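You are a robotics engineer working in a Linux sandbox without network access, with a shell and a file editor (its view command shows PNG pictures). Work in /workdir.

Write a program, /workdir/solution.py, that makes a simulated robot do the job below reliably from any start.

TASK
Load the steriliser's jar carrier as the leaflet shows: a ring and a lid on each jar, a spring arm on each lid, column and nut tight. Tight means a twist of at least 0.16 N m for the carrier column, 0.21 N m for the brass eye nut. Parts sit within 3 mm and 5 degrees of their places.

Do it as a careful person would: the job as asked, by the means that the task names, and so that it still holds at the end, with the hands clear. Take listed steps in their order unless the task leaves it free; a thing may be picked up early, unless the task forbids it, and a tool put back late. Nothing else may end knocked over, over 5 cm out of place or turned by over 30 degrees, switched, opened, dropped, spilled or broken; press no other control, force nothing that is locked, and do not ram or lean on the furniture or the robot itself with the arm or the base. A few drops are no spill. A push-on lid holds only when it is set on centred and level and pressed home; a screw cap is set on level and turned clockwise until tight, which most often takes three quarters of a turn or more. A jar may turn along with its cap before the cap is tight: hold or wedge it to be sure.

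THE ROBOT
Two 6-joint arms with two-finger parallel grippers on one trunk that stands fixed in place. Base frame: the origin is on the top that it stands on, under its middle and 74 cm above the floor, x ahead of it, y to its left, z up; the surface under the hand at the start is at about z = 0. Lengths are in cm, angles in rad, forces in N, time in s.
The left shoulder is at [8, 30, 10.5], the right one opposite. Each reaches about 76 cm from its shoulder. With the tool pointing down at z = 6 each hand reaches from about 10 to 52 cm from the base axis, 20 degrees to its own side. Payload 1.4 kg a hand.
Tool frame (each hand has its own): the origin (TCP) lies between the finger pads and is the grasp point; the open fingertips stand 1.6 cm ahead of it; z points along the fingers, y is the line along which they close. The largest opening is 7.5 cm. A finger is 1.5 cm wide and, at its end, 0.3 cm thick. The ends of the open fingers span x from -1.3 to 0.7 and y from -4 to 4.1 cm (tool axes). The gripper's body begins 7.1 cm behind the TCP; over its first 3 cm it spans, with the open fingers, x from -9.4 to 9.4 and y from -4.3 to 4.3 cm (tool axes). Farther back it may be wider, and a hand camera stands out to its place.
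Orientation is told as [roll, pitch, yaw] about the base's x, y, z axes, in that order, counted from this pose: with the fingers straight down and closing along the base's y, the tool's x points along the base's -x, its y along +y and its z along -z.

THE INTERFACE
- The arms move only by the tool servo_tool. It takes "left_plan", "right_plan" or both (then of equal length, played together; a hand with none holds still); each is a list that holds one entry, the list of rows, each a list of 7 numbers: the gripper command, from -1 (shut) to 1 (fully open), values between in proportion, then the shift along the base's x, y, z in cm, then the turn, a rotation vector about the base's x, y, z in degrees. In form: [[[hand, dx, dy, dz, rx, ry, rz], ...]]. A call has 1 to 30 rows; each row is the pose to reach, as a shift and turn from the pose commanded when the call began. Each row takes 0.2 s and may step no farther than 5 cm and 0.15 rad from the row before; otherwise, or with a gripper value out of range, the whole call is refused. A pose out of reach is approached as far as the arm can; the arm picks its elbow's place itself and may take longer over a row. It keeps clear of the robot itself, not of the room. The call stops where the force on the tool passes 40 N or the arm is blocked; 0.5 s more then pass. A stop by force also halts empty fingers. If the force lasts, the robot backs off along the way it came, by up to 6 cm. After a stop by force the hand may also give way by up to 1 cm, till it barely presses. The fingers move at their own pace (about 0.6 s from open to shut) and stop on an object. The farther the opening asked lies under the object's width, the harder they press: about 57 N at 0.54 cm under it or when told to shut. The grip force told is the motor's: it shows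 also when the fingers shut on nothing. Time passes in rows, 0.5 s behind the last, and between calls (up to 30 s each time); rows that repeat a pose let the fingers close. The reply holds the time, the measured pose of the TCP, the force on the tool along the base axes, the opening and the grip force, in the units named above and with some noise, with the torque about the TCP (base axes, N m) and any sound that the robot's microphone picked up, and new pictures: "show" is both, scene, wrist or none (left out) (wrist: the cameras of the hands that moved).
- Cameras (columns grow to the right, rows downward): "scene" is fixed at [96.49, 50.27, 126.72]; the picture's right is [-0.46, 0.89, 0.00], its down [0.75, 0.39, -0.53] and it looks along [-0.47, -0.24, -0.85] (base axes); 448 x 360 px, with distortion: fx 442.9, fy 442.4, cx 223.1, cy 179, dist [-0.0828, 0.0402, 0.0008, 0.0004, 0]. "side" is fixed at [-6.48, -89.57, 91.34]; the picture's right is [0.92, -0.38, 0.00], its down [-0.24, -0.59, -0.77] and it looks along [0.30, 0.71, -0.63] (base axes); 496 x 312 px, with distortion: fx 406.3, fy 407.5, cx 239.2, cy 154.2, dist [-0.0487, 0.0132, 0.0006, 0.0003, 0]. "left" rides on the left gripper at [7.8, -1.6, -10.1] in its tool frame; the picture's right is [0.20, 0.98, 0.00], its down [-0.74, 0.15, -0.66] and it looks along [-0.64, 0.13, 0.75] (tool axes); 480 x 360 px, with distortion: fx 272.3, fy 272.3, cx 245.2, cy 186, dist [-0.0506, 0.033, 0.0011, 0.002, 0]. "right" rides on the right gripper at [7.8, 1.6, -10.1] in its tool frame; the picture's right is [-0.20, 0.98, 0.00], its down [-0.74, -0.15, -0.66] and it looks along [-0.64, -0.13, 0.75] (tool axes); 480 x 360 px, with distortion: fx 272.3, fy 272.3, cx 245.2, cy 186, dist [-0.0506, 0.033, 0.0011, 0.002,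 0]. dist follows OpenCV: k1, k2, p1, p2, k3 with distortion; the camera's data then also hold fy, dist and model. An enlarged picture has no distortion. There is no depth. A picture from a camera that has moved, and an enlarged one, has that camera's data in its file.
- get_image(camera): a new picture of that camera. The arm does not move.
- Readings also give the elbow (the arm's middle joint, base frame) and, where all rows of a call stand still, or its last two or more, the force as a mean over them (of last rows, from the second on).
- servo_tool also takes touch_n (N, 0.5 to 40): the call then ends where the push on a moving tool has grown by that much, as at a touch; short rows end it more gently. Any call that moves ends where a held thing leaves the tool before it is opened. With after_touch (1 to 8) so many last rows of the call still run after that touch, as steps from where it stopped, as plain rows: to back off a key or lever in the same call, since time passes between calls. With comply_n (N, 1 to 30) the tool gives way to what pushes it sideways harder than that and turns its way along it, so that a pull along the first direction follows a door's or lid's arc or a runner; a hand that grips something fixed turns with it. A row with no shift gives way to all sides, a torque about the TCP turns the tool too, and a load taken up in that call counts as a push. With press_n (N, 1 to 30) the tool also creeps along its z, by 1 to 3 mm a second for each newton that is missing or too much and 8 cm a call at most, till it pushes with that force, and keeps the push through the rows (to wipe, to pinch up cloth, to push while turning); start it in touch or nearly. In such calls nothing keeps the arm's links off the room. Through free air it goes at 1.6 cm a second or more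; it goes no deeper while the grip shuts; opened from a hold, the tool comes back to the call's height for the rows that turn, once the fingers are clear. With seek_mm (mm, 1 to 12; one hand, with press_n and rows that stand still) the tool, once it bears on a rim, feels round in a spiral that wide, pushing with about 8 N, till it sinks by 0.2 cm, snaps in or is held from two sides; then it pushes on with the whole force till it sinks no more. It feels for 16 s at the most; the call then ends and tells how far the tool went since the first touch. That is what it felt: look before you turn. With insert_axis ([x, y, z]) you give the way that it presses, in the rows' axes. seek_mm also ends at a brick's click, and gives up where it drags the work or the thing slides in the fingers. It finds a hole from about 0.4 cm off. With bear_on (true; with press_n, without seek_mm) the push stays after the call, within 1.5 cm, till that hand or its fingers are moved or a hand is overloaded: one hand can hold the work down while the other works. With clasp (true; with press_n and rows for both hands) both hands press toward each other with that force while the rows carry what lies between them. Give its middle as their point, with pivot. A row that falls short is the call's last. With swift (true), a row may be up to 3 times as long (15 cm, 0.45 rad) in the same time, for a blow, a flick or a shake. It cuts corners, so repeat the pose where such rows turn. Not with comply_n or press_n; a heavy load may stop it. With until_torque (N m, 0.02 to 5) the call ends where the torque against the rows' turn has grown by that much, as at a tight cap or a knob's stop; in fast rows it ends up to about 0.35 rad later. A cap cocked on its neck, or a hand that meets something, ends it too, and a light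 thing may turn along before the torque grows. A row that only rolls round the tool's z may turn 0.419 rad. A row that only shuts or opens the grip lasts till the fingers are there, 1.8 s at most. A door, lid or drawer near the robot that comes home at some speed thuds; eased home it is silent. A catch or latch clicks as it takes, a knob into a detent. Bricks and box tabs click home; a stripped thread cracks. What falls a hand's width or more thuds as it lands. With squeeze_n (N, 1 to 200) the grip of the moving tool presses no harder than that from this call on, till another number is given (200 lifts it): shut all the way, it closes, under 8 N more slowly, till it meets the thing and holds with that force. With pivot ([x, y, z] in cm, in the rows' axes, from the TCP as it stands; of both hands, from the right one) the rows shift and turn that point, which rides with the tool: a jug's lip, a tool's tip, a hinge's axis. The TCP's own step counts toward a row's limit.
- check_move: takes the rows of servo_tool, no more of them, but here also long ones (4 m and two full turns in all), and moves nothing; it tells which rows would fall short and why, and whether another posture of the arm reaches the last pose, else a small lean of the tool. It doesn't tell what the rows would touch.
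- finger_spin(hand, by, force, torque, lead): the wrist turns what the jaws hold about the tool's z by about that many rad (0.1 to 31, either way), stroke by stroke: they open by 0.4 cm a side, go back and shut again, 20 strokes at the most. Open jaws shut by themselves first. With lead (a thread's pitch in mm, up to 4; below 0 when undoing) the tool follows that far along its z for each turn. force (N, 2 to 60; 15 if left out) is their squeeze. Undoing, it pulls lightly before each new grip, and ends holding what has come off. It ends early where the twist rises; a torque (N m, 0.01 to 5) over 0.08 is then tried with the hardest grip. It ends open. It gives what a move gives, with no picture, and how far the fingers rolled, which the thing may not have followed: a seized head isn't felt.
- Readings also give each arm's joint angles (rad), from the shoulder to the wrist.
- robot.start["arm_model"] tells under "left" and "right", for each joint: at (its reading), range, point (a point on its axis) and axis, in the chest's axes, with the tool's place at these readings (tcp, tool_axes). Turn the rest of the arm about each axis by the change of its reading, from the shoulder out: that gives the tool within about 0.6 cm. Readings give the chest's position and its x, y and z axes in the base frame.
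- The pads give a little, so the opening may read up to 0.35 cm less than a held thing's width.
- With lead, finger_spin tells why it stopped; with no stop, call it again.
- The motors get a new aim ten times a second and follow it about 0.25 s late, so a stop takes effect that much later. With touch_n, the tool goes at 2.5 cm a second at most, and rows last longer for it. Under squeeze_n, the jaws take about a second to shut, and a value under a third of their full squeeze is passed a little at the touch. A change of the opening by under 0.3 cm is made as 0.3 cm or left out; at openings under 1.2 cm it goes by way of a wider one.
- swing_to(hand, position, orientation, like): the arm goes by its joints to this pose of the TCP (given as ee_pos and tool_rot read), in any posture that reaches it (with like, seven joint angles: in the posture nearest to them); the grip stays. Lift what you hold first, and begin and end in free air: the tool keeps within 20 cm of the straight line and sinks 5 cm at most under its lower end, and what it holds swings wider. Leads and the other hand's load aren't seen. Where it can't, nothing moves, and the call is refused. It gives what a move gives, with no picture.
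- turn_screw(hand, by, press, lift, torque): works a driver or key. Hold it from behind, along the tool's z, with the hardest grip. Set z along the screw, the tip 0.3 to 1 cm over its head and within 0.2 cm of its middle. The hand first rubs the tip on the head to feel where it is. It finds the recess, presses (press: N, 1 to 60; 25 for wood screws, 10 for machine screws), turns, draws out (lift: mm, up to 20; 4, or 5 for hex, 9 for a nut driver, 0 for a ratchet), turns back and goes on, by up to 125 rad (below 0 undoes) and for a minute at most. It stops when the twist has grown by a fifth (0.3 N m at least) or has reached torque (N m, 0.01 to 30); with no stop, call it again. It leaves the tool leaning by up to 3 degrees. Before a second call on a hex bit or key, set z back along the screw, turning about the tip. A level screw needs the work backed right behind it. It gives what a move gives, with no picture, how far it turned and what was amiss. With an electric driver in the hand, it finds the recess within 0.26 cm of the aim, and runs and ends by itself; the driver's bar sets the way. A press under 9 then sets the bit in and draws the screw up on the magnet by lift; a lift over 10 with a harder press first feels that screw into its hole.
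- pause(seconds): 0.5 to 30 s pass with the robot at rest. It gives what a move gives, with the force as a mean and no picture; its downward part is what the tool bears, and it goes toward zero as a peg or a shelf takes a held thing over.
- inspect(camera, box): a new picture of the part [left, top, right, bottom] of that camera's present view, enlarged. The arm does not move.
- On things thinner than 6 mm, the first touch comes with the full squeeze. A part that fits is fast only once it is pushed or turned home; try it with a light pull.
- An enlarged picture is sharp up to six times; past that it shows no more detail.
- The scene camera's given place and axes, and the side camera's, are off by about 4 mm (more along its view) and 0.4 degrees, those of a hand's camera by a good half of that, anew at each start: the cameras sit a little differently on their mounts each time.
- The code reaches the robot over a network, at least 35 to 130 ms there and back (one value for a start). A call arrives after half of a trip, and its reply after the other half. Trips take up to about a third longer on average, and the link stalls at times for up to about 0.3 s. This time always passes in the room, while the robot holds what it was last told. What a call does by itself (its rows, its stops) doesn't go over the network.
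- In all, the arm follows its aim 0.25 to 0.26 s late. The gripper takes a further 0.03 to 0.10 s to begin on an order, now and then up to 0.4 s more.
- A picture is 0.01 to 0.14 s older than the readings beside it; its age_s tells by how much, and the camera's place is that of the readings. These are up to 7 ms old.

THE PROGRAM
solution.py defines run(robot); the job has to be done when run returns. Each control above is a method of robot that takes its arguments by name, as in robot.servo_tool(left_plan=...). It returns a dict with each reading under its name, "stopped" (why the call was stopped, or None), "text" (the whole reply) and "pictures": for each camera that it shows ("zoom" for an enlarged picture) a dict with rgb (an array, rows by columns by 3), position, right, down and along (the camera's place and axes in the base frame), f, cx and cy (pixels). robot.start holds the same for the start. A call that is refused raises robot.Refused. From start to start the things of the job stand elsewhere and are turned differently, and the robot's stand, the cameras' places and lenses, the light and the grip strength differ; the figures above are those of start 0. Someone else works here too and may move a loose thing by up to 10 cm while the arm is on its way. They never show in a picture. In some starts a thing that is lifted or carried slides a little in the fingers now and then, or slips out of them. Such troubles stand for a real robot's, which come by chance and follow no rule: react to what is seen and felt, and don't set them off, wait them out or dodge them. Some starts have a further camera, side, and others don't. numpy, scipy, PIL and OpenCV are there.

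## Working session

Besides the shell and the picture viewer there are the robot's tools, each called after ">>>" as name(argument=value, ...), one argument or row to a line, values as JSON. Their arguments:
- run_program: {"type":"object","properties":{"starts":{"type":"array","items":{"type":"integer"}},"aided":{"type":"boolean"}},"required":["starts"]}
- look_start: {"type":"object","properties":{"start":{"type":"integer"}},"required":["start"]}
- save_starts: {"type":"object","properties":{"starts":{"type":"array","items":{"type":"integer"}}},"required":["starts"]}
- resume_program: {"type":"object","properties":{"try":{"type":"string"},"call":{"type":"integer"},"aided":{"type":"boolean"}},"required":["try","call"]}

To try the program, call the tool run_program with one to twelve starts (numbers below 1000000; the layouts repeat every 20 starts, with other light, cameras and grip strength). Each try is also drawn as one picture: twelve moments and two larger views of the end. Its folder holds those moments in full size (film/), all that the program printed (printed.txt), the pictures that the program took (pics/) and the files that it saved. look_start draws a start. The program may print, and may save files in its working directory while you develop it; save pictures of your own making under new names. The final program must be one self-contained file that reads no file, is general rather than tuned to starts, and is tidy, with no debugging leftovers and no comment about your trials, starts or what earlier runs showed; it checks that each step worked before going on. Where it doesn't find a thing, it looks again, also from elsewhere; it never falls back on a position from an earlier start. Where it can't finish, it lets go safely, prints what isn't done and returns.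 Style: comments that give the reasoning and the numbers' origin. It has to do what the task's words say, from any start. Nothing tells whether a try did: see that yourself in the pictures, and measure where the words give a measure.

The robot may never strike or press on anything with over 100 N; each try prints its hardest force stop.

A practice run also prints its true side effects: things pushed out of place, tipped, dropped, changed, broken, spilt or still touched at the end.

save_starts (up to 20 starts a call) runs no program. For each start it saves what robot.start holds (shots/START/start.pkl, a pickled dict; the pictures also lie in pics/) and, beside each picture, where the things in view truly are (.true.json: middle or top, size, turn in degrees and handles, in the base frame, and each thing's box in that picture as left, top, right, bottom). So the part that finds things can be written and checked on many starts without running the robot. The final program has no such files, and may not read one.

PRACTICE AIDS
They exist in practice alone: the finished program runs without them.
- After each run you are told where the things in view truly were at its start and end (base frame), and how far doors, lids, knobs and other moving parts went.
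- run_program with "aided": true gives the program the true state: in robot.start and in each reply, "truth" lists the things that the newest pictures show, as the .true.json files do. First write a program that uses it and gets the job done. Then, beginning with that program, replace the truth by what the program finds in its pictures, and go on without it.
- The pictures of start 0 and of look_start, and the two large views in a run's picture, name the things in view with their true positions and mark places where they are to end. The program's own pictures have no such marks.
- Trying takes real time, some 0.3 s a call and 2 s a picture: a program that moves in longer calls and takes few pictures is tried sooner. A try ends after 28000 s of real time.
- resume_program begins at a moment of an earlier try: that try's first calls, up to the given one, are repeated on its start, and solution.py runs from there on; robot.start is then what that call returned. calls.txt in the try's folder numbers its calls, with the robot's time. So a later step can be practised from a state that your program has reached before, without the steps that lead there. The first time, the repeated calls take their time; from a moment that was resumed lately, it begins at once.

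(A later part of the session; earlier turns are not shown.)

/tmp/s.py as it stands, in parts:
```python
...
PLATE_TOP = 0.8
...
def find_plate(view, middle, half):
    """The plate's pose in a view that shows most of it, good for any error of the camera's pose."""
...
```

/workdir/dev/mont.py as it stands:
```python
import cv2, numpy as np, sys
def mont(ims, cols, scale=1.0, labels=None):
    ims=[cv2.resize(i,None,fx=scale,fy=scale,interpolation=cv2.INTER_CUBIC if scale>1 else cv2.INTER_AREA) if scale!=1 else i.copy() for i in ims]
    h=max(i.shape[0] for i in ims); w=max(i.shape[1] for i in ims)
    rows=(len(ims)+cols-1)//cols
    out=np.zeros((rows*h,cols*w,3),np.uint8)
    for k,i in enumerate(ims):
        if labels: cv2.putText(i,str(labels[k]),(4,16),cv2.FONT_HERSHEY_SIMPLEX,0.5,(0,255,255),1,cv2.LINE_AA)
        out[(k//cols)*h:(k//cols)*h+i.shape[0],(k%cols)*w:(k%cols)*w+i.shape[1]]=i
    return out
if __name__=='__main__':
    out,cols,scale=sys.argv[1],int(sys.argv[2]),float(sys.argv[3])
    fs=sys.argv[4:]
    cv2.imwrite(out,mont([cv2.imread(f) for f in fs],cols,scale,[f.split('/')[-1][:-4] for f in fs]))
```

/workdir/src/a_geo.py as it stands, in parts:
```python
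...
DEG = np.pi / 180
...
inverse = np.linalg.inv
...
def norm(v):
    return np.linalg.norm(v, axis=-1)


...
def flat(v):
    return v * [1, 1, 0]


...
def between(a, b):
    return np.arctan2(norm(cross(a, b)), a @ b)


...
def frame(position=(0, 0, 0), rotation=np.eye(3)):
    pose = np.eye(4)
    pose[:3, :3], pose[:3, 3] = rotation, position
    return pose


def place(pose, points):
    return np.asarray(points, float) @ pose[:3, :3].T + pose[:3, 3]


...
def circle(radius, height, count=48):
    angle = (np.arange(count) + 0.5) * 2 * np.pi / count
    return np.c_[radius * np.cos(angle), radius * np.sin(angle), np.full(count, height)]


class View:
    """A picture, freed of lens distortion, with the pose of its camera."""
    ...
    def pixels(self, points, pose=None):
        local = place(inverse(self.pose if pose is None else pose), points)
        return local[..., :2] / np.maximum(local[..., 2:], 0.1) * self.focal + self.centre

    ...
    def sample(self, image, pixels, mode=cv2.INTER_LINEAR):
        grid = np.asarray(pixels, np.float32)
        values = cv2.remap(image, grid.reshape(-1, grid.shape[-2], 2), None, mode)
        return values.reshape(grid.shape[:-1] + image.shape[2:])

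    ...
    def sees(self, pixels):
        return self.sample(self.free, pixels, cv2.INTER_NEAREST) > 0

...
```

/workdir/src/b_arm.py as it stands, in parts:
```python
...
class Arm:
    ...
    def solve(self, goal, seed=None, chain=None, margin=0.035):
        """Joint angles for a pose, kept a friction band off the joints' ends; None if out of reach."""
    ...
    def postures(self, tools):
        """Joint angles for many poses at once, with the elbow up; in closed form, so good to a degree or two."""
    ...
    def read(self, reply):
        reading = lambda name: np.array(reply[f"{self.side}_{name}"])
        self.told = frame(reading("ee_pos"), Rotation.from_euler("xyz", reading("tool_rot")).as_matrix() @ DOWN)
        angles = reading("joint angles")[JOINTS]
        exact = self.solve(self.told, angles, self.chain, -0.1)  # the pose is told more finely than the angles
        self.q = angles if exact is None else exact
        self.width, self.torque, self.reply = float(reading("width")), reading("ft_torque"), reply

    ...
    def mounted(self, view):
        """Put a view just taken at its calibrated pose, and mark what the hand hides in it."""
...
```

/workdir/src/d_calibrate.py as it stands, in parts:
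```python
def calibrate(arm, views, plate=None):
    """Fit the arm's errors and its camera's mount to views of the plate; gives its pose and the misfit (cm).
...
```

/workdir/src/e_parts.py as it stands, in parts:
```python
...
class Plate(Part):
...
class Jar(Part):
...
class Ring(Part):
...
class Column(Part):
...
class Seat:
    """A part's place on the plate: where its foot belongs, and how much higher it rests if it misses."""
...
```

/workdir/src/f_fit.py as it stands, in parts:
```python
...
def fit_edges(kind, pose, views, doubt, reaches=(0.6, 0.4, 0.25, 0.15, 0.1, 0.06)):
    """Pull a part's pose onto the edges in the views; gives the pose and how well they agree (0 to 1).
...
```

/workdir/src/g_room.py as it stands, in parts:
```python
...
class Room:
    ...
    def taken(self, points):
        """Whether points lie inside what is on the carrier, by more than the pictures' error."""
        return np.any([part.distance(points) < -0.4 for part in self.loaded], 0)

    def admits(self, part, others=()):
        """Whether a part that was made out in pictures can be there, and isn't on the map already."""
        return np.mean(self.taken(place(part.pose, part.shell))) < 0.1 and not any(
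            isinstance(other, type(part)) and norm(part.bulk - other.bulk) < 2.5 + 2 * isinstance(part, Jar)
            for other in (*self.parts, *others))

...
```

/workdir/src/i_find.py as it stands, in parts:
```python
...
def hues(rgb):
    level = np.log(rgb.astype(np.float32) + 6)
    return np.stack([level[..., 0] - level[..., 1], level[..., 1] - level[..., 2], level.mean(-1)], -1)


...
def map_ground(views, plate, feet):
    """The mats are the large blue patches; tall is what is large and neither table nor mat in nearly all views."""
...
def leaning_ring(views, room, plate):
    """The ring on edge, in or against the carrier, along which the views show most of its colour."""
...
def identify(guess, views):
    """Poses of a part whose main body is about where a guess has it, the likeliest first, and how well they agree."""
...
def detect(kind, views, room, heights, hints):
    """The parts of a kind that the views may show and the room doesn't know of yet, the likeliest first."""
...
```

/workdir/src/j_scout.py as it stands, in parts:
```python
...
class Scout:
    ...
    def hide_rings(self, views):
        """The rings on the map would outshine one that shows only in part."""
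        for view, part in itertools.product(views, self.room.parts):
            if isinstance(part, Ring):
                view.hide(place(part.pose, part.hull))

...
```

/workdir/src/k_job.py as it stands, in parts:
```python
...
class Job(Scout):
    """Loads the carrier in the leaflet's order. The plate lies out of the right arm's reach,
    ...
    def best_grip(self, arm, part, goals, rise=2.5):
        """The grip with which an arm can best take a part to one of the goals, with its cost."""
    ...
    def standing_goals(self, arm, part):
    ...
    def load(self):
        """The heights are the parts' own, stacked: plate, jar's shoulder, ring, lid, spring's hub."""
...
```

View /workdir/runs/072_start428/film.png

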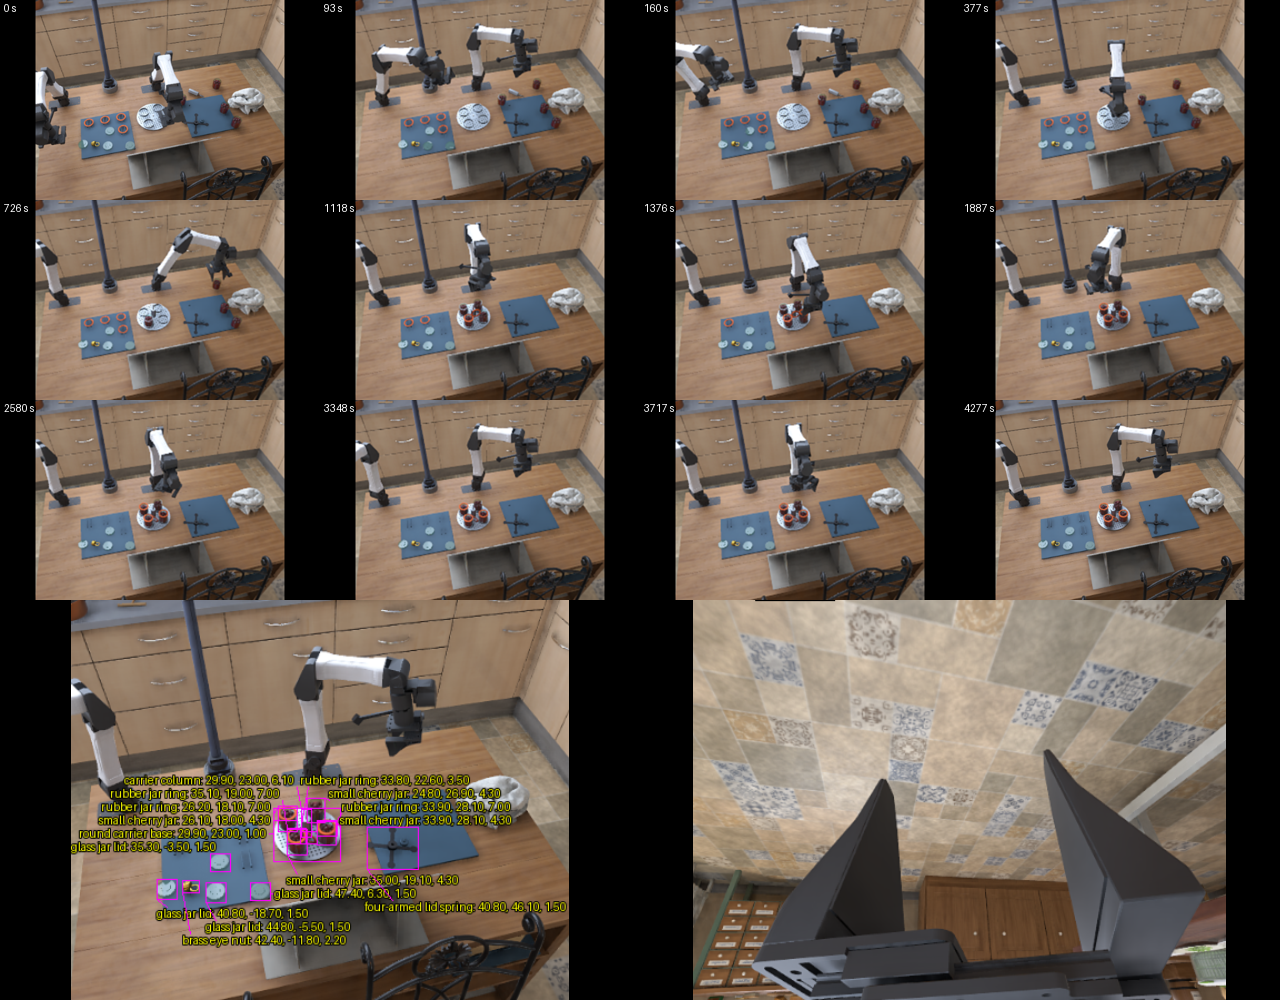

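```bash
cd /workdir; python3 - <<'E'
import sys,glob,cv2,os
sys.path.insert(0,'dev')
from mont import mont
fs=sorted((int(os.path.basename(f).split('_')[0]),f) for f in glob.glob('runs/072_start428/pics/*_zoom.png'))
fs=[f for f in fs if f[0]>=500]; print(len(fs),[n for n,_ in fs])
fs=fs[:42]
cv2.imwrite('v/a.png',mont([cv2.resize(cv2.imread(f),(228,171),interpolation=cv2.INTER_AREA) for _,f in fs],7,1.0,[str(n) for n,_ in fs]))
E
sed -n 500,520p runs/072_start428/calls.txt; cat src/i_find.py | sed -n 1,88p; sed -n 127,150p src/i_find.py
```

```text
76 [501, 502, 506, 508, 514, 531, 533, 535, 596, 598, 660, 662, 711, 725, 728, 730, 735, 739, 740, 741, 752, 753, 766, 767, 770, 772, 777, 780, 781, 782, 792, 793, 796, 801, 806, 809, 810, 811, 821, 822, 883, 943, 945, 1006, 1010, 1025, 1028, 1031, 1046, 1049, 1062, 1064, 1123, 1183, 1243, 1303, 1363, 1422, 1482, 1542, 1590, 1603, 1662, 1721, 1781, 1842, 1901, 1960, 2007, 2021, 2083, 2142, 2144, 2202, 2262, 2322]
500 1005.6 s servo_tool
501 1005.7 s get_image
502 1008.3 s servo_tool
503 1008.4 s get_image
504 1011.0 s servo_tool
505 1011.0 s get_image
506 1015.5 s servo_tool
507 1015.6 s get_image
508 1020.4 s servo_tool
509 1021.2 s servo_tool
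510 1027.5 s servo_tool
511 1027.6 s get_image
512 1029.6 s servo_tool
513 1029.7 s get_image
514 1032.6 s servo_tool
515 1032.7 s get_image
516 1034.8 s servo_tool
517 1034.8 s get_image
518 1038.9 s servo_tool
519 1039.0 s get_image
520 1042.6 s servo_tool


# ---------------------------------------------------------------- finding things

KINDS = (Ring, Lid, Nut, Jar, Spring, Column)


def hues(rgb):
    level = np.log(rgb.astype(np.float32) + 6)
    return np.stack([level[..., 0] - level[..., 1], level[..., 1] - level[..., 2], level.mean(-1)], -1)


def share(views, test, height, unless=None):
    """For each cell of the table, at a height, the share of the views that show a colour there, and their weight."""
    points, total, weight = Ground.points + height * Z, 0, 0
    for view in views:
        colours = np.moveaxis(hues(cv2.GaussianBlur(view.rgb, (0, 0), 0.7)) - view.grey, -1, 0)
        pixels, sight = view.pixels(points), view.pose[:3, 3] - points
        counts = view.sees(pixels) * (sight @ view.pose[:3, 2] < 0) * (30 / norm(sight)) ** 2
        if unless is not None:
            counts = counts * (1 - view.sample(unless(*colours).astype(np.float32), pixels))
        total, weight = total + counts * view.sample(test(*colours).astype(np.float32), pixels), weight + counts
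    return total / (weight + 0.05), weight


def disc(radius):
    return cv2.getStructuringElement(cv2.MORPH_ELLIPSE, (2 * round(radius / Ground.step) + 1,) * 2)


def map_ground(views, plate, feet):
    """The mats are the large blue patches; tall is what is large and neither table nor mat in nearly all views."""
    points = Ground.points
    on_plate = norm(flat(points - plate.middle)) < Plate.radius + 1
    blue = lambda red, yellow, light: (red < -0.1) & (yellow < -0.06)
    wood = lambda red, yellow, light: (red > 0.15) & (yellow > 0.2)
    patches = ((share(views, blue, MAT_TOP, Jar.coloured)[0] > 0.45) & ~on_plate).astype(np.uint8)
    patches = cv2.morphologyEx(cv2.morphologyEx(patches, cv2.MORPH_OPEN, disc(1)), cv2.MORPH_CLOSE, disc(1.5))
    mats = np.zeros_like(patches)
    for outline in cv2.findContours(patches, cv2.RETR_EXTERNAL, cv2.CHAIN_APPROX_NONE)[0]:
        if cv2.contourArea(outline) * Ground.step ** 2 > 150:
            corners = cv2.boxPoints(cv2.minAreaRect(outline))
            cv2.fillConvexPoly(mats, (16 * corners).round().astype(np.int32), 1, shift=4)
    table, weight = share(views, wood, 0, Jar.coloured)
    by_robot = (points[..., 0] < 11) & (np.min([np.abs(points[..., 1] - y) for y in (0, *feet[:, 1])], 0) < 13)
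    clear = ((table > 0.5) | (mats > 0) | on_plate) & ~by_robot
    other = ((table < 0.2) & (weight > 0.2) & ~clear & (points[..., 0] > 11)).astype(np.uint8)
    tall = cv2.morphologyEx(cv2.morphologyEx(other, cv2.MORPH_CLOSE, disc(1.5)), cv2.MORPH_OPEN, disc(4)) > 0
    # Small things on the table are parts, which are kept track of by themselves.
    clear = cv2.morphologyEx(clear.astype(np.uint8), cv2.MORPH_CLOSE, disc(4)) > 0
    return Ground(mats > 0, tall, clear & ~tall)


def candidates(kind, views, heights, allowed):
    """Places where the views show a patch of a part's colour and shape, the best first."""
    side = np.arange(-10, 10.1, Ground.step)
    offsets = np.stack(np.broadcast_arrays(side[:, None], side, 0), -1)
    shapes = {}
    for spin in spins(24)[:12]:
        inside = kind.covers(*np.moveaxis(place(spin, offsets)[..., :2], -1, 0)).astype(np.uint8)
        around = cv2.dilate(inside, disc(2)) - cv2.dilate(inside, disc(1))
        shapes[inside.tobytes()] = inside / inside.sum() - 0.7 * around / around.sum()
    fits = []
    for height in heights:
        colour = share(views, kind.coloured, height)[0]
        # Seen at a slant, a tall part leaves a streak; the blur puts the peak in its middle.
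        fit = np.max([cv2.filter2D(colour, -1, shape) for shape in shapes.values()], 0)
        fits.append(cv2.GaussianBlur(fit, (0, 0), 3 if kind is Jar else 0.5) * allowed)
    best, found = np.max(fits, 0), []
    while best.max() > 0.15 and len(found) < kind.count + 7:
        cell = np.unravel_index(best.argmax(), best.shape)
        found.append((best[cell], Ground.points[cell] + Z * heights[np.argmax([fit[cell] for fit in fits])]))
        best[norm(Ground.points - Ground.points[cell]) < 3.5] = 0
    return found


def leaning_ring(views, room, plate):
    """The ring on edge, in or against the carrier, along which the views show most of its colour."""
    colour = np.stack([share(views, Ring.coloured, height)[0] - room.taken(Ground.points + Z * height)
                       for height in np.arange(0, 9, Ground.step)], -1)
    cells, found = np.argwhere(norm(Ground.points - flat(plate.middle))[..., None] < Plate.radius + 3), []
    for direction, tilt, foot in itertools.product(range(0, 360, 15), range(50, 90, 12), (0, 0.6, 1.2, 1.8)):
        pose = frame(Z * (foot + Ring.radius * np.sin(tilt * DEG)), rot(heading(direction * DEG) * tilt * DEG))
        steps = (place(pose, circle((Ring.radius + Ring.hole) / 2, 0, 24)) / Ground.step).round().astype(int)
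        fit = colour[tuple((cells[:, None] + steps).T)].mean(0)
        found.append((fit.max(), shifted(pose, Ground.points[tuple(cells[fit.argmax(), :2])])))
    return Ring(max(found, key=lambda each: each[0])[1])


def detect(kind, views, room, heights, hints):
    """The parts of a kind that the views may show and the room doesn't know of yet, the likeliest first."""
    ground = room.ground
    # The leaflet has pictures of the parts and a grey border, and the robot's own foot plates are grey.
    allowed = np.where(ground.to_tall > 0, 1, 0.6) * (ground.to_tall > -1.5) * (ground.to_clear < 1)
    patches = candidates(kind, views, heights, allowed)
    if kind is Column:
        rise = Column.body - Column.radius
        patches += [(strength, point - rise * Z)
                    for strength, point in candidates(ColumnTop, views, heights + rise, allowed)]
    found, usual = [], kind(frame(rotation=kind.attitudes()[0]))
    guesses = [(strength, kind(shifted(usual.pose, point - usual.bulk))) for strength, point in patches]
    for strength, guess in guesses + [(0.5, hint) for hint in hints]:
        if all(part.distance(guess.bulk) > 0.3 or not isinstance(part, kind) for part in room.parts):
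            pose, score = identify(guess, views)[0]
            if score > 0.6 * kind.sure:
                found.append((score + strength / 2, kind(pose)))
    parts = []
    for _, part in sorted(found, key=lambda each: -each[0]):
        if room.admits(part, parts):
            parts.append(part)
    return parts
```

View /workdir/v/a.png

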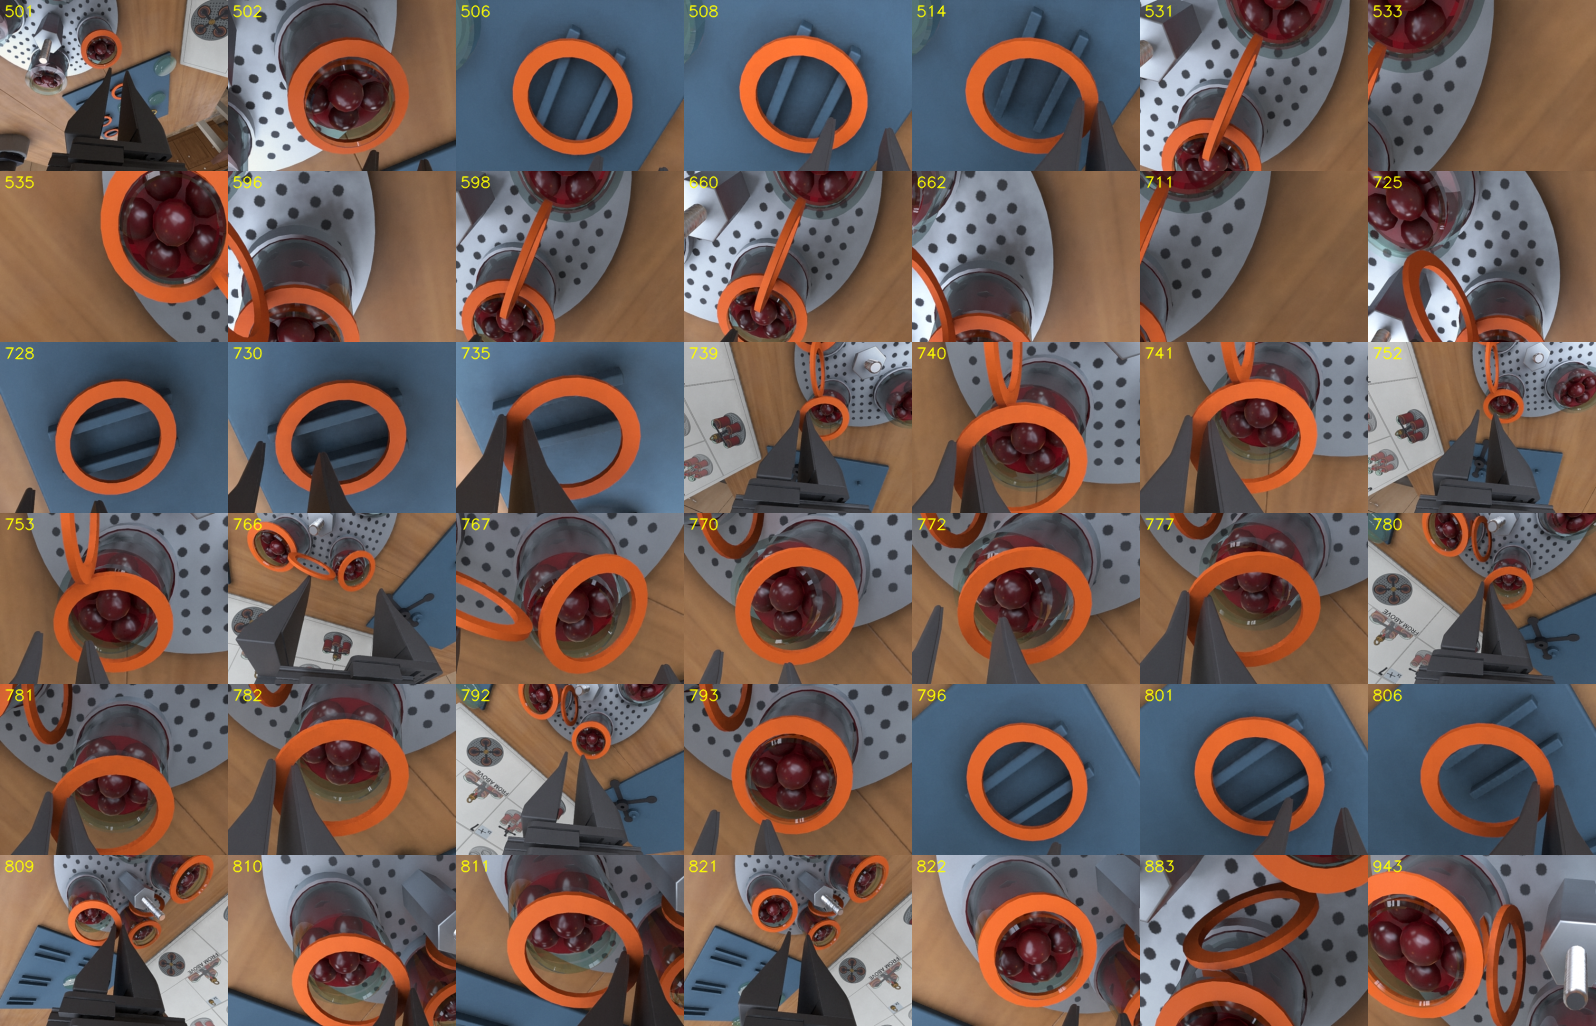

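```bash
cd /workdir; cat runs/072_start428/pics/518_left.json | head -c 900; echo; grep -n "class View" -A32 src/a_geo.py; cat src/d_calibrate.py; cat dev/t27.py; ls runs/072_start428/pics | grep png | sort -n | head -30 | tr '\n' ' '; cat runs/072_start428/pics/531_zoom.json | head -c 700
```

```text
{"position": [19.71, 41.8, 29.78], "right": [0.9398, 0.1355, 0.3137], "down": [-0.0805, -0.8043, 0.5887], "along": [0.3321, -0.5785, -0.745], "f": 272.3, "cx": 245.2, "cy": 186.0, "fy": 272.3, "dist": [-0.0506, 0.033, 0.0011, 0.002, 0], "model": "radial", "age_s": 0.042}
145:class View:
146-    """A picture, freed of lens distortion, with the pose of its camera."""
147-
148-    def __init__(self, picture):
149-        self.focal = np.array([picture["f"], picture.get("fy", picture["f"])])
150-        self.centre = np.array([picture["cx"], picture["cy"]])
151-        self.rgb = np.ascontiguousarray(picture["rgb"])
152-        if "dist" in picture:
153-            lens = np.diag([*self.focal, 1.0])
154-            lens[:2, 2] = self.centre
155-            maps = cv2.initUndistortRectifyMap(lens, np.asarray(picture["dist"], float), None, lens,
156-                                               self.rgb.shape[1::-1], cv2.CV_32FC1)
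157-            self.rgb = cv2.remap(self.rgb, *maps, cv2.INTER_CUBIC, borderMode=cv2.BORDER_REPLICATE)
158-        axes = np.c_[picture["right"], picture["down"], picture["along"]]
159-        self.pose = frame(picture["position"], Rotation.from_matrix(axes).as_matrix())
160-        self.size = np.array(self.rgb.shape[1::-1])
161-        self.free = np.ones(self.rgb.shape[:2], np.uint8)  # 0 where the hand hides the room
162-        self.slopes = {}
163-
164-    def pixels(self, points, pose=None):
165-        local = place(inverse(self.pose if pose is None else pose), points)
166-        return local[..., :2] / np.maximum(local[..., 2:], 0.1) * self.focal + self.centre
167-
168-    def at_height(self, pixels, height):
169-        local = (np.asarray(pixels, float) - self.centre) / self.focal
170-        rays, eye = np.c_[local, np.ones(len(local))] @ self.pose[:3, :3].T, self.pose[:3, 3]
171-        return eye + rays * ((height - eye[2]) / np.minimum(rays[:, 2:], -1e-3))
172-
173-    def sample(self, image, pixels, mode=cv2.INTER_LINEAR):
174-        grid = np.asarray(pixels, np.float32)
175-        values = cv2.remap(image, grid.reshape(-1, grid.shape[-2], 2), None, mode)
176-        return values.reshape(grid.shape[:-1] + image.shape[2:])
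177-


def calibrate(arm, views, plate=None):
    """Fit the arm's errors and its camera's mount to views of the plate; gives its pose and the misfit (cm).

    Each view carries the camera's pose among the plate's holes, which owes nothing to the readings.
    A given plate pose is kept, which puts both arms into one frame."""
    # By the robot's description, the camera's mount is off by 2 mm and a quarter of a degree.
    expected = np.r_[ERROR_SPREAD, [0.15] * 3, [0.004] * 3, [5, 5, 0.3] if plate is None else [1e-3, 1e-3, 1e-5]]
    if plate is None:
        plate = frame(flat(views[0].plate[:3, 3]), rot(Z * bearing(views[0].plate[:3, 0])))
    measured = [inverse(same_way(view.plate, plate)) @ view.pose for view in views]

    def unpack(scaled):
        values = scaled * expected
        return (USUAL_ERRORS + values[:-9], nudged(np.eye(4), values[-9:-3]),
                nudged(plate, [*values[-3:-1], 0, 0, 0, values[-1]]))

    def misfit(scaled):
        errors, mount, where = unpack(scaled)
        rows = []
        for view, camera in zip(views, measured):
            tool = arm.true_chain(view.q, errors)[0]
            seen = where @ camera @ inverse(view.on_tool @ mount)
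            rows += [(tool[:3, 3] - seen[:3, 3]) / 0.05, rotvec(tool @ inverse(seen)) / (0.12 * DEG)]
        return np.r_[np.ravel(rows), scaled]

    fit = least_squares(misfit, np.zeros(len(expected)), max_nfev=15)
    arm.errors, arm.mount, where = unpack(fit.x)
    return where, 0.05 * np.sqrt(np.mean(fit.fun[:-len(expected)] ** 2))


def same_way(pose, like):
    """The pose of a thing with four equal sides, counted from the side that is nearest to another pose's."""
    quarters = round((bearing(like[:3, 0]) - bearing(pose[:3, 0])) / (np.pi / 2))
    return pose @ frame(rotation=rot(Z * quarters * np.pi / 2))
exec(open('/workdir/dev/ld.py').read()); exec(open('/workdir/dev/st.py').read())
import time
def case(run,call):
    S=sorted(glob.glob(rn(run)+'/state_*.pkl')); return state(run,max(j for j,f in enumerate(S) if int(f[-8:-4])<=call))
run='059_start167'
job,T=case(run,594); vs=[lv(run,k) for k in range(159,164)]
TT=[t for v in vs for t in things('jar ring',v.truth or []) if 30<t['tilt']<150][0]; c=place(job.W,np.array(TT['centre']))
print(TT,c)
ims=[]
for v in vs:
    cc=v.pixels((job.plate.middle+3*Z)[None])[0]; s=v.focal[0]/norm(v.pose[:3,3]-job.plate.middle); z=300/(24*s)
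    ims.append(cv2.warpAffine(bgr(v),np.array([[z,0,150-z*cc[0]],[0,z,130-z*cc[1]]]),(300,260),flags=cv2.INTER_CUBIC))
for v in vs:
    for p in job.room.parts:
        if isinstance(p,Ring) and (p in job.loaded or p.bottom<3): v.hide(place(p.pose,p.hull))
g=leaning_ring(vs,job.room,job.plate)
fits=identify(g,vs); p=Ring(fits[0][0])
print(g.middle-c,round(between(g.axis,Z)/DEG),'->',p.middle-c,round(between(p.axis,Z)/DEG),np.array([f[1] for f in fits]),np.array([agreement(Ring,p.pose,v) for v in vs]))
for f in fits: print(Ring(f[0]).middle-c, between(f[0][:3,2],Z)/DEG, f[1])
ims+=[cv2.resize(draw(v,Ring,g.pose,1),(300,260)) for v in vs]
ims+=[cv2.resize(draw(v,Ring,p.pose,1),(300,260)) for v in vs]
cv2.imwrite('v/a.png',mont(ims,5,1.0,['']*25))
000_left.png 000_right.png 000_scene.png 000_side.png 002_left.png 005_zoom.png 007_zoom.png 010_zoom.png 012_zoom.png 015_zoom.png 017_zoom.png 020_zoom.png 022_zoom.png 025_zoom.png 027_zoom.png 030_zoom.png 032_zoom.png 039_zoom.png 042_zoom.png 044_zoom.png 047_zoom.png 049_zoom.png 052_zoom.png 054_zoom.png 057_zoom.png 063_left.png 066_left.png 069_left.png 071_left.png 073_left.png {"position": [33.49, 29.14, 25.33], "right": [0.8796, 0.4749, 0.0273], "down": [0.3352, -0.6596, 0.6727], "along": [0.3375, -0.5826, -0.7394], "f": 756.1, "cx": 274.2, "cy": 528.3, "age_s": 0.034}
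```

>>> save_starts(
  starts=[428],
)

```text
shots/428: start.pkl, pics/000_scene.true.json, pics/000_right.true.json, pics/000_left.true.json, pics/000_side.true.json
```

```bash
cd /workdir; cat > dev/t30.py <<'E'
exec(open('/workdir/dev/ld.py').read())
import json,time
class R: start=pickle.load(open('/workdir/shots/428/start.pkl','rb'))
job=Job(R); arm=job.left; D='/workdir/runs/072_start428/pics/'
def view(n,width=7.5):
    f=glob.glob(D+'%03d_*.png'%n)[0]; d=json.load(open(f[:-4]+'.json')); d['rgb']=cv2.imread(f)[:,:,::-1]
    v=View(d); arm.told=v.pose@inverse(arm.eye); arm.q=arm.solve(arm.told,np.clip(arm.postures(arm.told[None])[0],*arm.limits),arm.chain,-0.1)
    arm.width=width; return arm.mounted(v)
mid=np.array([29.8,23,0]); vs=[];greys=[]
for n in (5,7,10,12,15,17,20,22,25,27,30,32):
    v=view(n); v.plate=find_plate(v,mid,15)
    if v.plate is not None:
        px=v.pixels(place(v.plate,np.r_[circle(3,PLATE_TOP),circle(8,PLATE_TOP)])); greys.append(hues(v.sample(v.rgb,px))[v.sees(px)]); vs.append(v)
P,mis=calibrate(arm,vs); arm.grey=np.median(np.concatenate(greys),0); print(P[:3,3],mis)
plate=job.plate=Plate(P); room=job.room
feet=np.array([a.foot for a in job.arms]); names=sorted((int(os.path.basename(f).split('_')[0])) for f in glob.glob(D+'*_left.png'))
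room.ground=map_ground([view(n) for n in names if 60<n<100],plate,feet)
cups=sorted(Plate.cups,key=lambda c:-norm(flat(place(P,c)-arm.foot)))
room.loaded+=[Column(P@frame(PLATE_TOP*Z))]+[Jar(P@frame(c)) for c in cups]+[Ring(P@frame(flat(cups[0])+Z*(PLATE_TOP+6)))]
room.parts+=[plate]+room.loaded; room.unknown=0
pickle.dump((arm.errors,arm.mount,arm.grey,P),open('/tmp/c428.pkl','wb'))
if __name__=='__main__':
  for group,zoom in (((518,521,524,526,528),531),((585,587,589,592,594),598),((649,651,653,655,657),660),((714,716,718,721,723),725)):
    try: vs=[view(n) for n in group]
    except IndexError: print('no',group); continue
    job.hide_rings(vs); t=time.time()
    g=leaning_ring(vs,room,plate); gs=g if isinstance(g,list) else [g]
    print(group,[ (x.middle,round(between(x.axis,Z)/DEG)) for x in gs],time.time()-t)
    found=detect(Ring,vs,room,Ring.level+np.array([0,6]),gs); z=view(zoom); job.hide_rings([z])
    for p in found[:3]:
        if norm(flat(p.middle-plate.middle))>13: continue
        pose,score=max((fit_edges(Ring,q,[z],[.3]*3+[.05]*3) for q,_ in identify(p,vs+[z])),key=lambda f:(room.admits(Ring(f[0])),f[1]))
        r=Ring(pose); print('   ',p.middle,round(between(p.axis,Z)/DEG),'->',r.middle,round(between(r.axis,Z)/DEG),'%.2f'%score,room.admits(r),'%.2f'%np.mean(room.taken(place(r.pose,r.shell))))
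        seat=Seat(plate,Ring,flat(cups[1])+Z*(PLATE_TOP+6),1.0)
        if score>.4: print('      grip cost',job.best_grip(arm,r,job.standing_goals(arm,r))[0])
E
python3 dev/t30.py
```

```text
[28.42 22.46  0.  ] 0.032756539233401806
(518, 521, 524, 526, 528) [(array([36.36, 18.96,  3.4 ]), 86)] 1.7519185543060303
    [36.69 19.32  1.05] 4 -> [36.65 19.3   2.24] 18 0.01 False 0.25
(585, 587, 589, 592, 594) [(array([36.62, 20.57,  4.53]), 74)] 1.8192367553710938
    [36.54 20.42  4.33] 73 -> [36.44 20.37  4.76] 74 0.07 True 0.00
(649, 651, 653, 655, 657) [(array([37.11, 21.  ,  2.84]), 50)] 1.7662014961242676
    [33.71 23.25  8.54] 14 -> [34.65 23.54  7.85] 7 0.10 True 0.00
    [36.85 21.09  2.89] 47 -> [36.91 21.06  2.91] 46 0.13 True 0.05
no (714, 716, 718, 721, 723)
```

```bash
cd /workdir && cmp solution.py bak/final_v2.py && echo identical && wc -l solution.py && python3 -m py_compile solution.py && echo compiles && grep -nE "open\(|truth|pickle|imwrite|\.save\(|np\.load|start [0-9]+|trial|TODO|DEBUG|debug" solution.py | head -20
```

```text
identical
2342 solution.py
compiles
```

```bash
cd /workdir && grep -niE "\b(tries|tried|trials?|runs? showed|earlier runs?|practice|aided|seed|starts)\b" solution.py | head -30; echo ---; sed -n 1,45p solution.py; echo ---; tail -60 solution.py
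```

```text
289:    def solve(self, goal, seed=None, chain=None, margin=0.035):
291:        chain, q = chain or self.true_chain, self.q if seed is None else seed
427:    def straight(self, goals, step=1.5, start=None, seed=None):
429:        path, last = [self.q if seed is None else seed], self.pose if start is None else start
471:    def settle(self, goal, point=np.zeros(3), twist=1.0, within=0.1, tries=4, **options):
472:        for _ in range(tries):
563:    for seed in np.argsort(-np.bincount(pairs[good].ravel(), minlength=len(spots)))[:12:3]:
564:        cells = (spots - spots[seed]) @ np.linalg.inv(basis).T
1761:        starts = [shifted(turned(part.pose, rot(step[3:]), part.middle), step[:3]) for step in np.r_[steps, -steps]]
1762:        starts += [shifted(part.pose, -2 * Z)] * held
1763:        other, rival = best_fit(kind, starts, views, np.repeat([0.7, 0.15], 3) * freedom)
1916:        arm.settle(tool(part.clear), within=0.2, tries=2)
2139:        arm.settle(drawn_back(first, part.clear), within=0.2, tries=2)
---
"""Loads the steriliser's jar carrier in the leaflet's order: column, jars, rings, lids, spring, eye nut.

The parts have to be placed to about a millimetre, but the readings are off by several. So both arms
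first calibrate themselves on the grid of holes in the carrier's plate, and every move allows for the
joints' friction. Parts are found by colour and shape in the hands' cameras and then fitted, edge by
edge, in enlarged pictures: before each grip, in the fingers, over the seat and after letting go.
Whatever turns out to have been moved or to have slipped is searched for and taken up again.

Lengths are in cm, angles in rad, forces in N; poses are 4 x 4 matrices in the base frame.
"""
import itertools

import cv2
import numpy as np
from scipy.optimize import least_squares
from scipy.sparse.csgraph import dijkstra
from scipy.spatial import cKDTree
from scipy.spatial.transform import Rotation

X, Y, Z = np.eye(3)
DEG = np.pi / 180
DOWN = np.diag([-1.0, 1.0, -1.0])  # the tool's axes at roll = pitch = yaw = 0
inverse = np.linalg.inv


class Failed(Exception):
    """A step could not be done; the text says which."""


class Lost(Failed):
    """A part is not where it was thought to be: it was moved, or it slipped from the fingers."""

    def __init__(self, part):
        super().__init__(f"the {part.name} is not where it was")
        self.part = part


# ---------------------------------------------------------------- geometry

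def norm(v):
    return np.linalg.norm(v, axis=-1)


def unit(v):
    return v / np.maximum(norm(v), 1e-12)[..., None]
---
            elif arm.grip == -1:  # it may still be shut on a part that it was screwing
                self.withdraw(arm, arm.width + WIDE)

    def still_holds(self, seat):
        """Look at a lid or the spring again. Their edges agree by about 0.45, the carrier's clutter by 0.2."""
        arm, part = self.left, seat.part
        self.look_down(arm, part)
        self.observe_plate(arm)
        pose, score = fit_edges(seat.kind, part.pose, [arm.look(part.surround)], [0.3] * 3 + [0.02, 0.02, 0.1])
        return score > 0.3 and seat.holds(seat.kind(pose))

    def load(self):
        """The heights are the parts' own, stacked: plate, jar's shoulder, ring, lid, spring's hub."""
        plate = self.plate
        shoulder = PLATE_TOP + Jar.shoulder
        lid_top = shoulder + Ring.height + Lid.height
        stud_top = PLATE_TOP + Column.height
        self.room.parts += [Holder(part) for part in self.loose((Ring, Spring))]
        self.fill(Seat(plate, Column, PLATE_TOP * Z, Plate.height - PLATE_TOP))
        # The far cups come first: the hand leans in from the arm's side.
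        cups = sorted(Plate.cups, key=lambda cup: -norm(flat(place(plate.pose, cup) - self.left.foot)))
        seats = [Seat(plate, Jar, cup, Plate.height - PLATE_TOP) for cup in cups]
        tops = [self.fill(seat) for seat in seats]
        for kind, height in ((Ring, shoulder), (Lid, shoulder + Ring.height)):
            seats = [Seat(plate, kind, flat(cup) + Z * height, PLATE_TOP + Jar.height - height, top)
                     for cup, top in zip(cups, tops)]
            tops = [self.fill(seat) for seat in seats]
        stud = Stud(plate.pose @ frame((stud_top - Stud.height) * Z))
        self.loaded.append(stud)
        for kind, height in ((Spring, lid_top), (Nut, lid_top + Spring.height)):
            seats.append(Seat(plate, kind, Z * height, stud_top - height, stud))
            self.fill(seats[-1])
        # A jar may have been knocked since it got its lid, and the nut may have dragged the spring round.
        for seat in seats[:-1]:
            if not any(self.still_holds(seat) for _ in range(3)):
                raise Failed(f"a {seat.kind.name} is no longer seen in its place")


def attempt(step, complaint):
    """Whatever goes wrong in a step, the hands still have to let go and get clear afterwards."""
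    try:
        step()
    except Exception as failure:
        print(f"{complaint}: {failure}")
        return False
    return True


def run(robot):
    job = Job(robot)
    if all(attempt(step, "Not done") for step in (job.calibrate_arms, job.survey, job.load)):
        print("The carrier is loaded.")
    else:
        for kind in KINDS:
            lacking = kind.count - sum(isinstance(part, kind) for part in job.loaded)
            if lacking:
                print(f"Not on the carrier: {kind.name} ({lacking} of {kind.count})")
    attempt(job.empty_hands, "Not set down")
    for arm in job.arms:
        attempt(lambda: job.park(arm), "Not parked")
```

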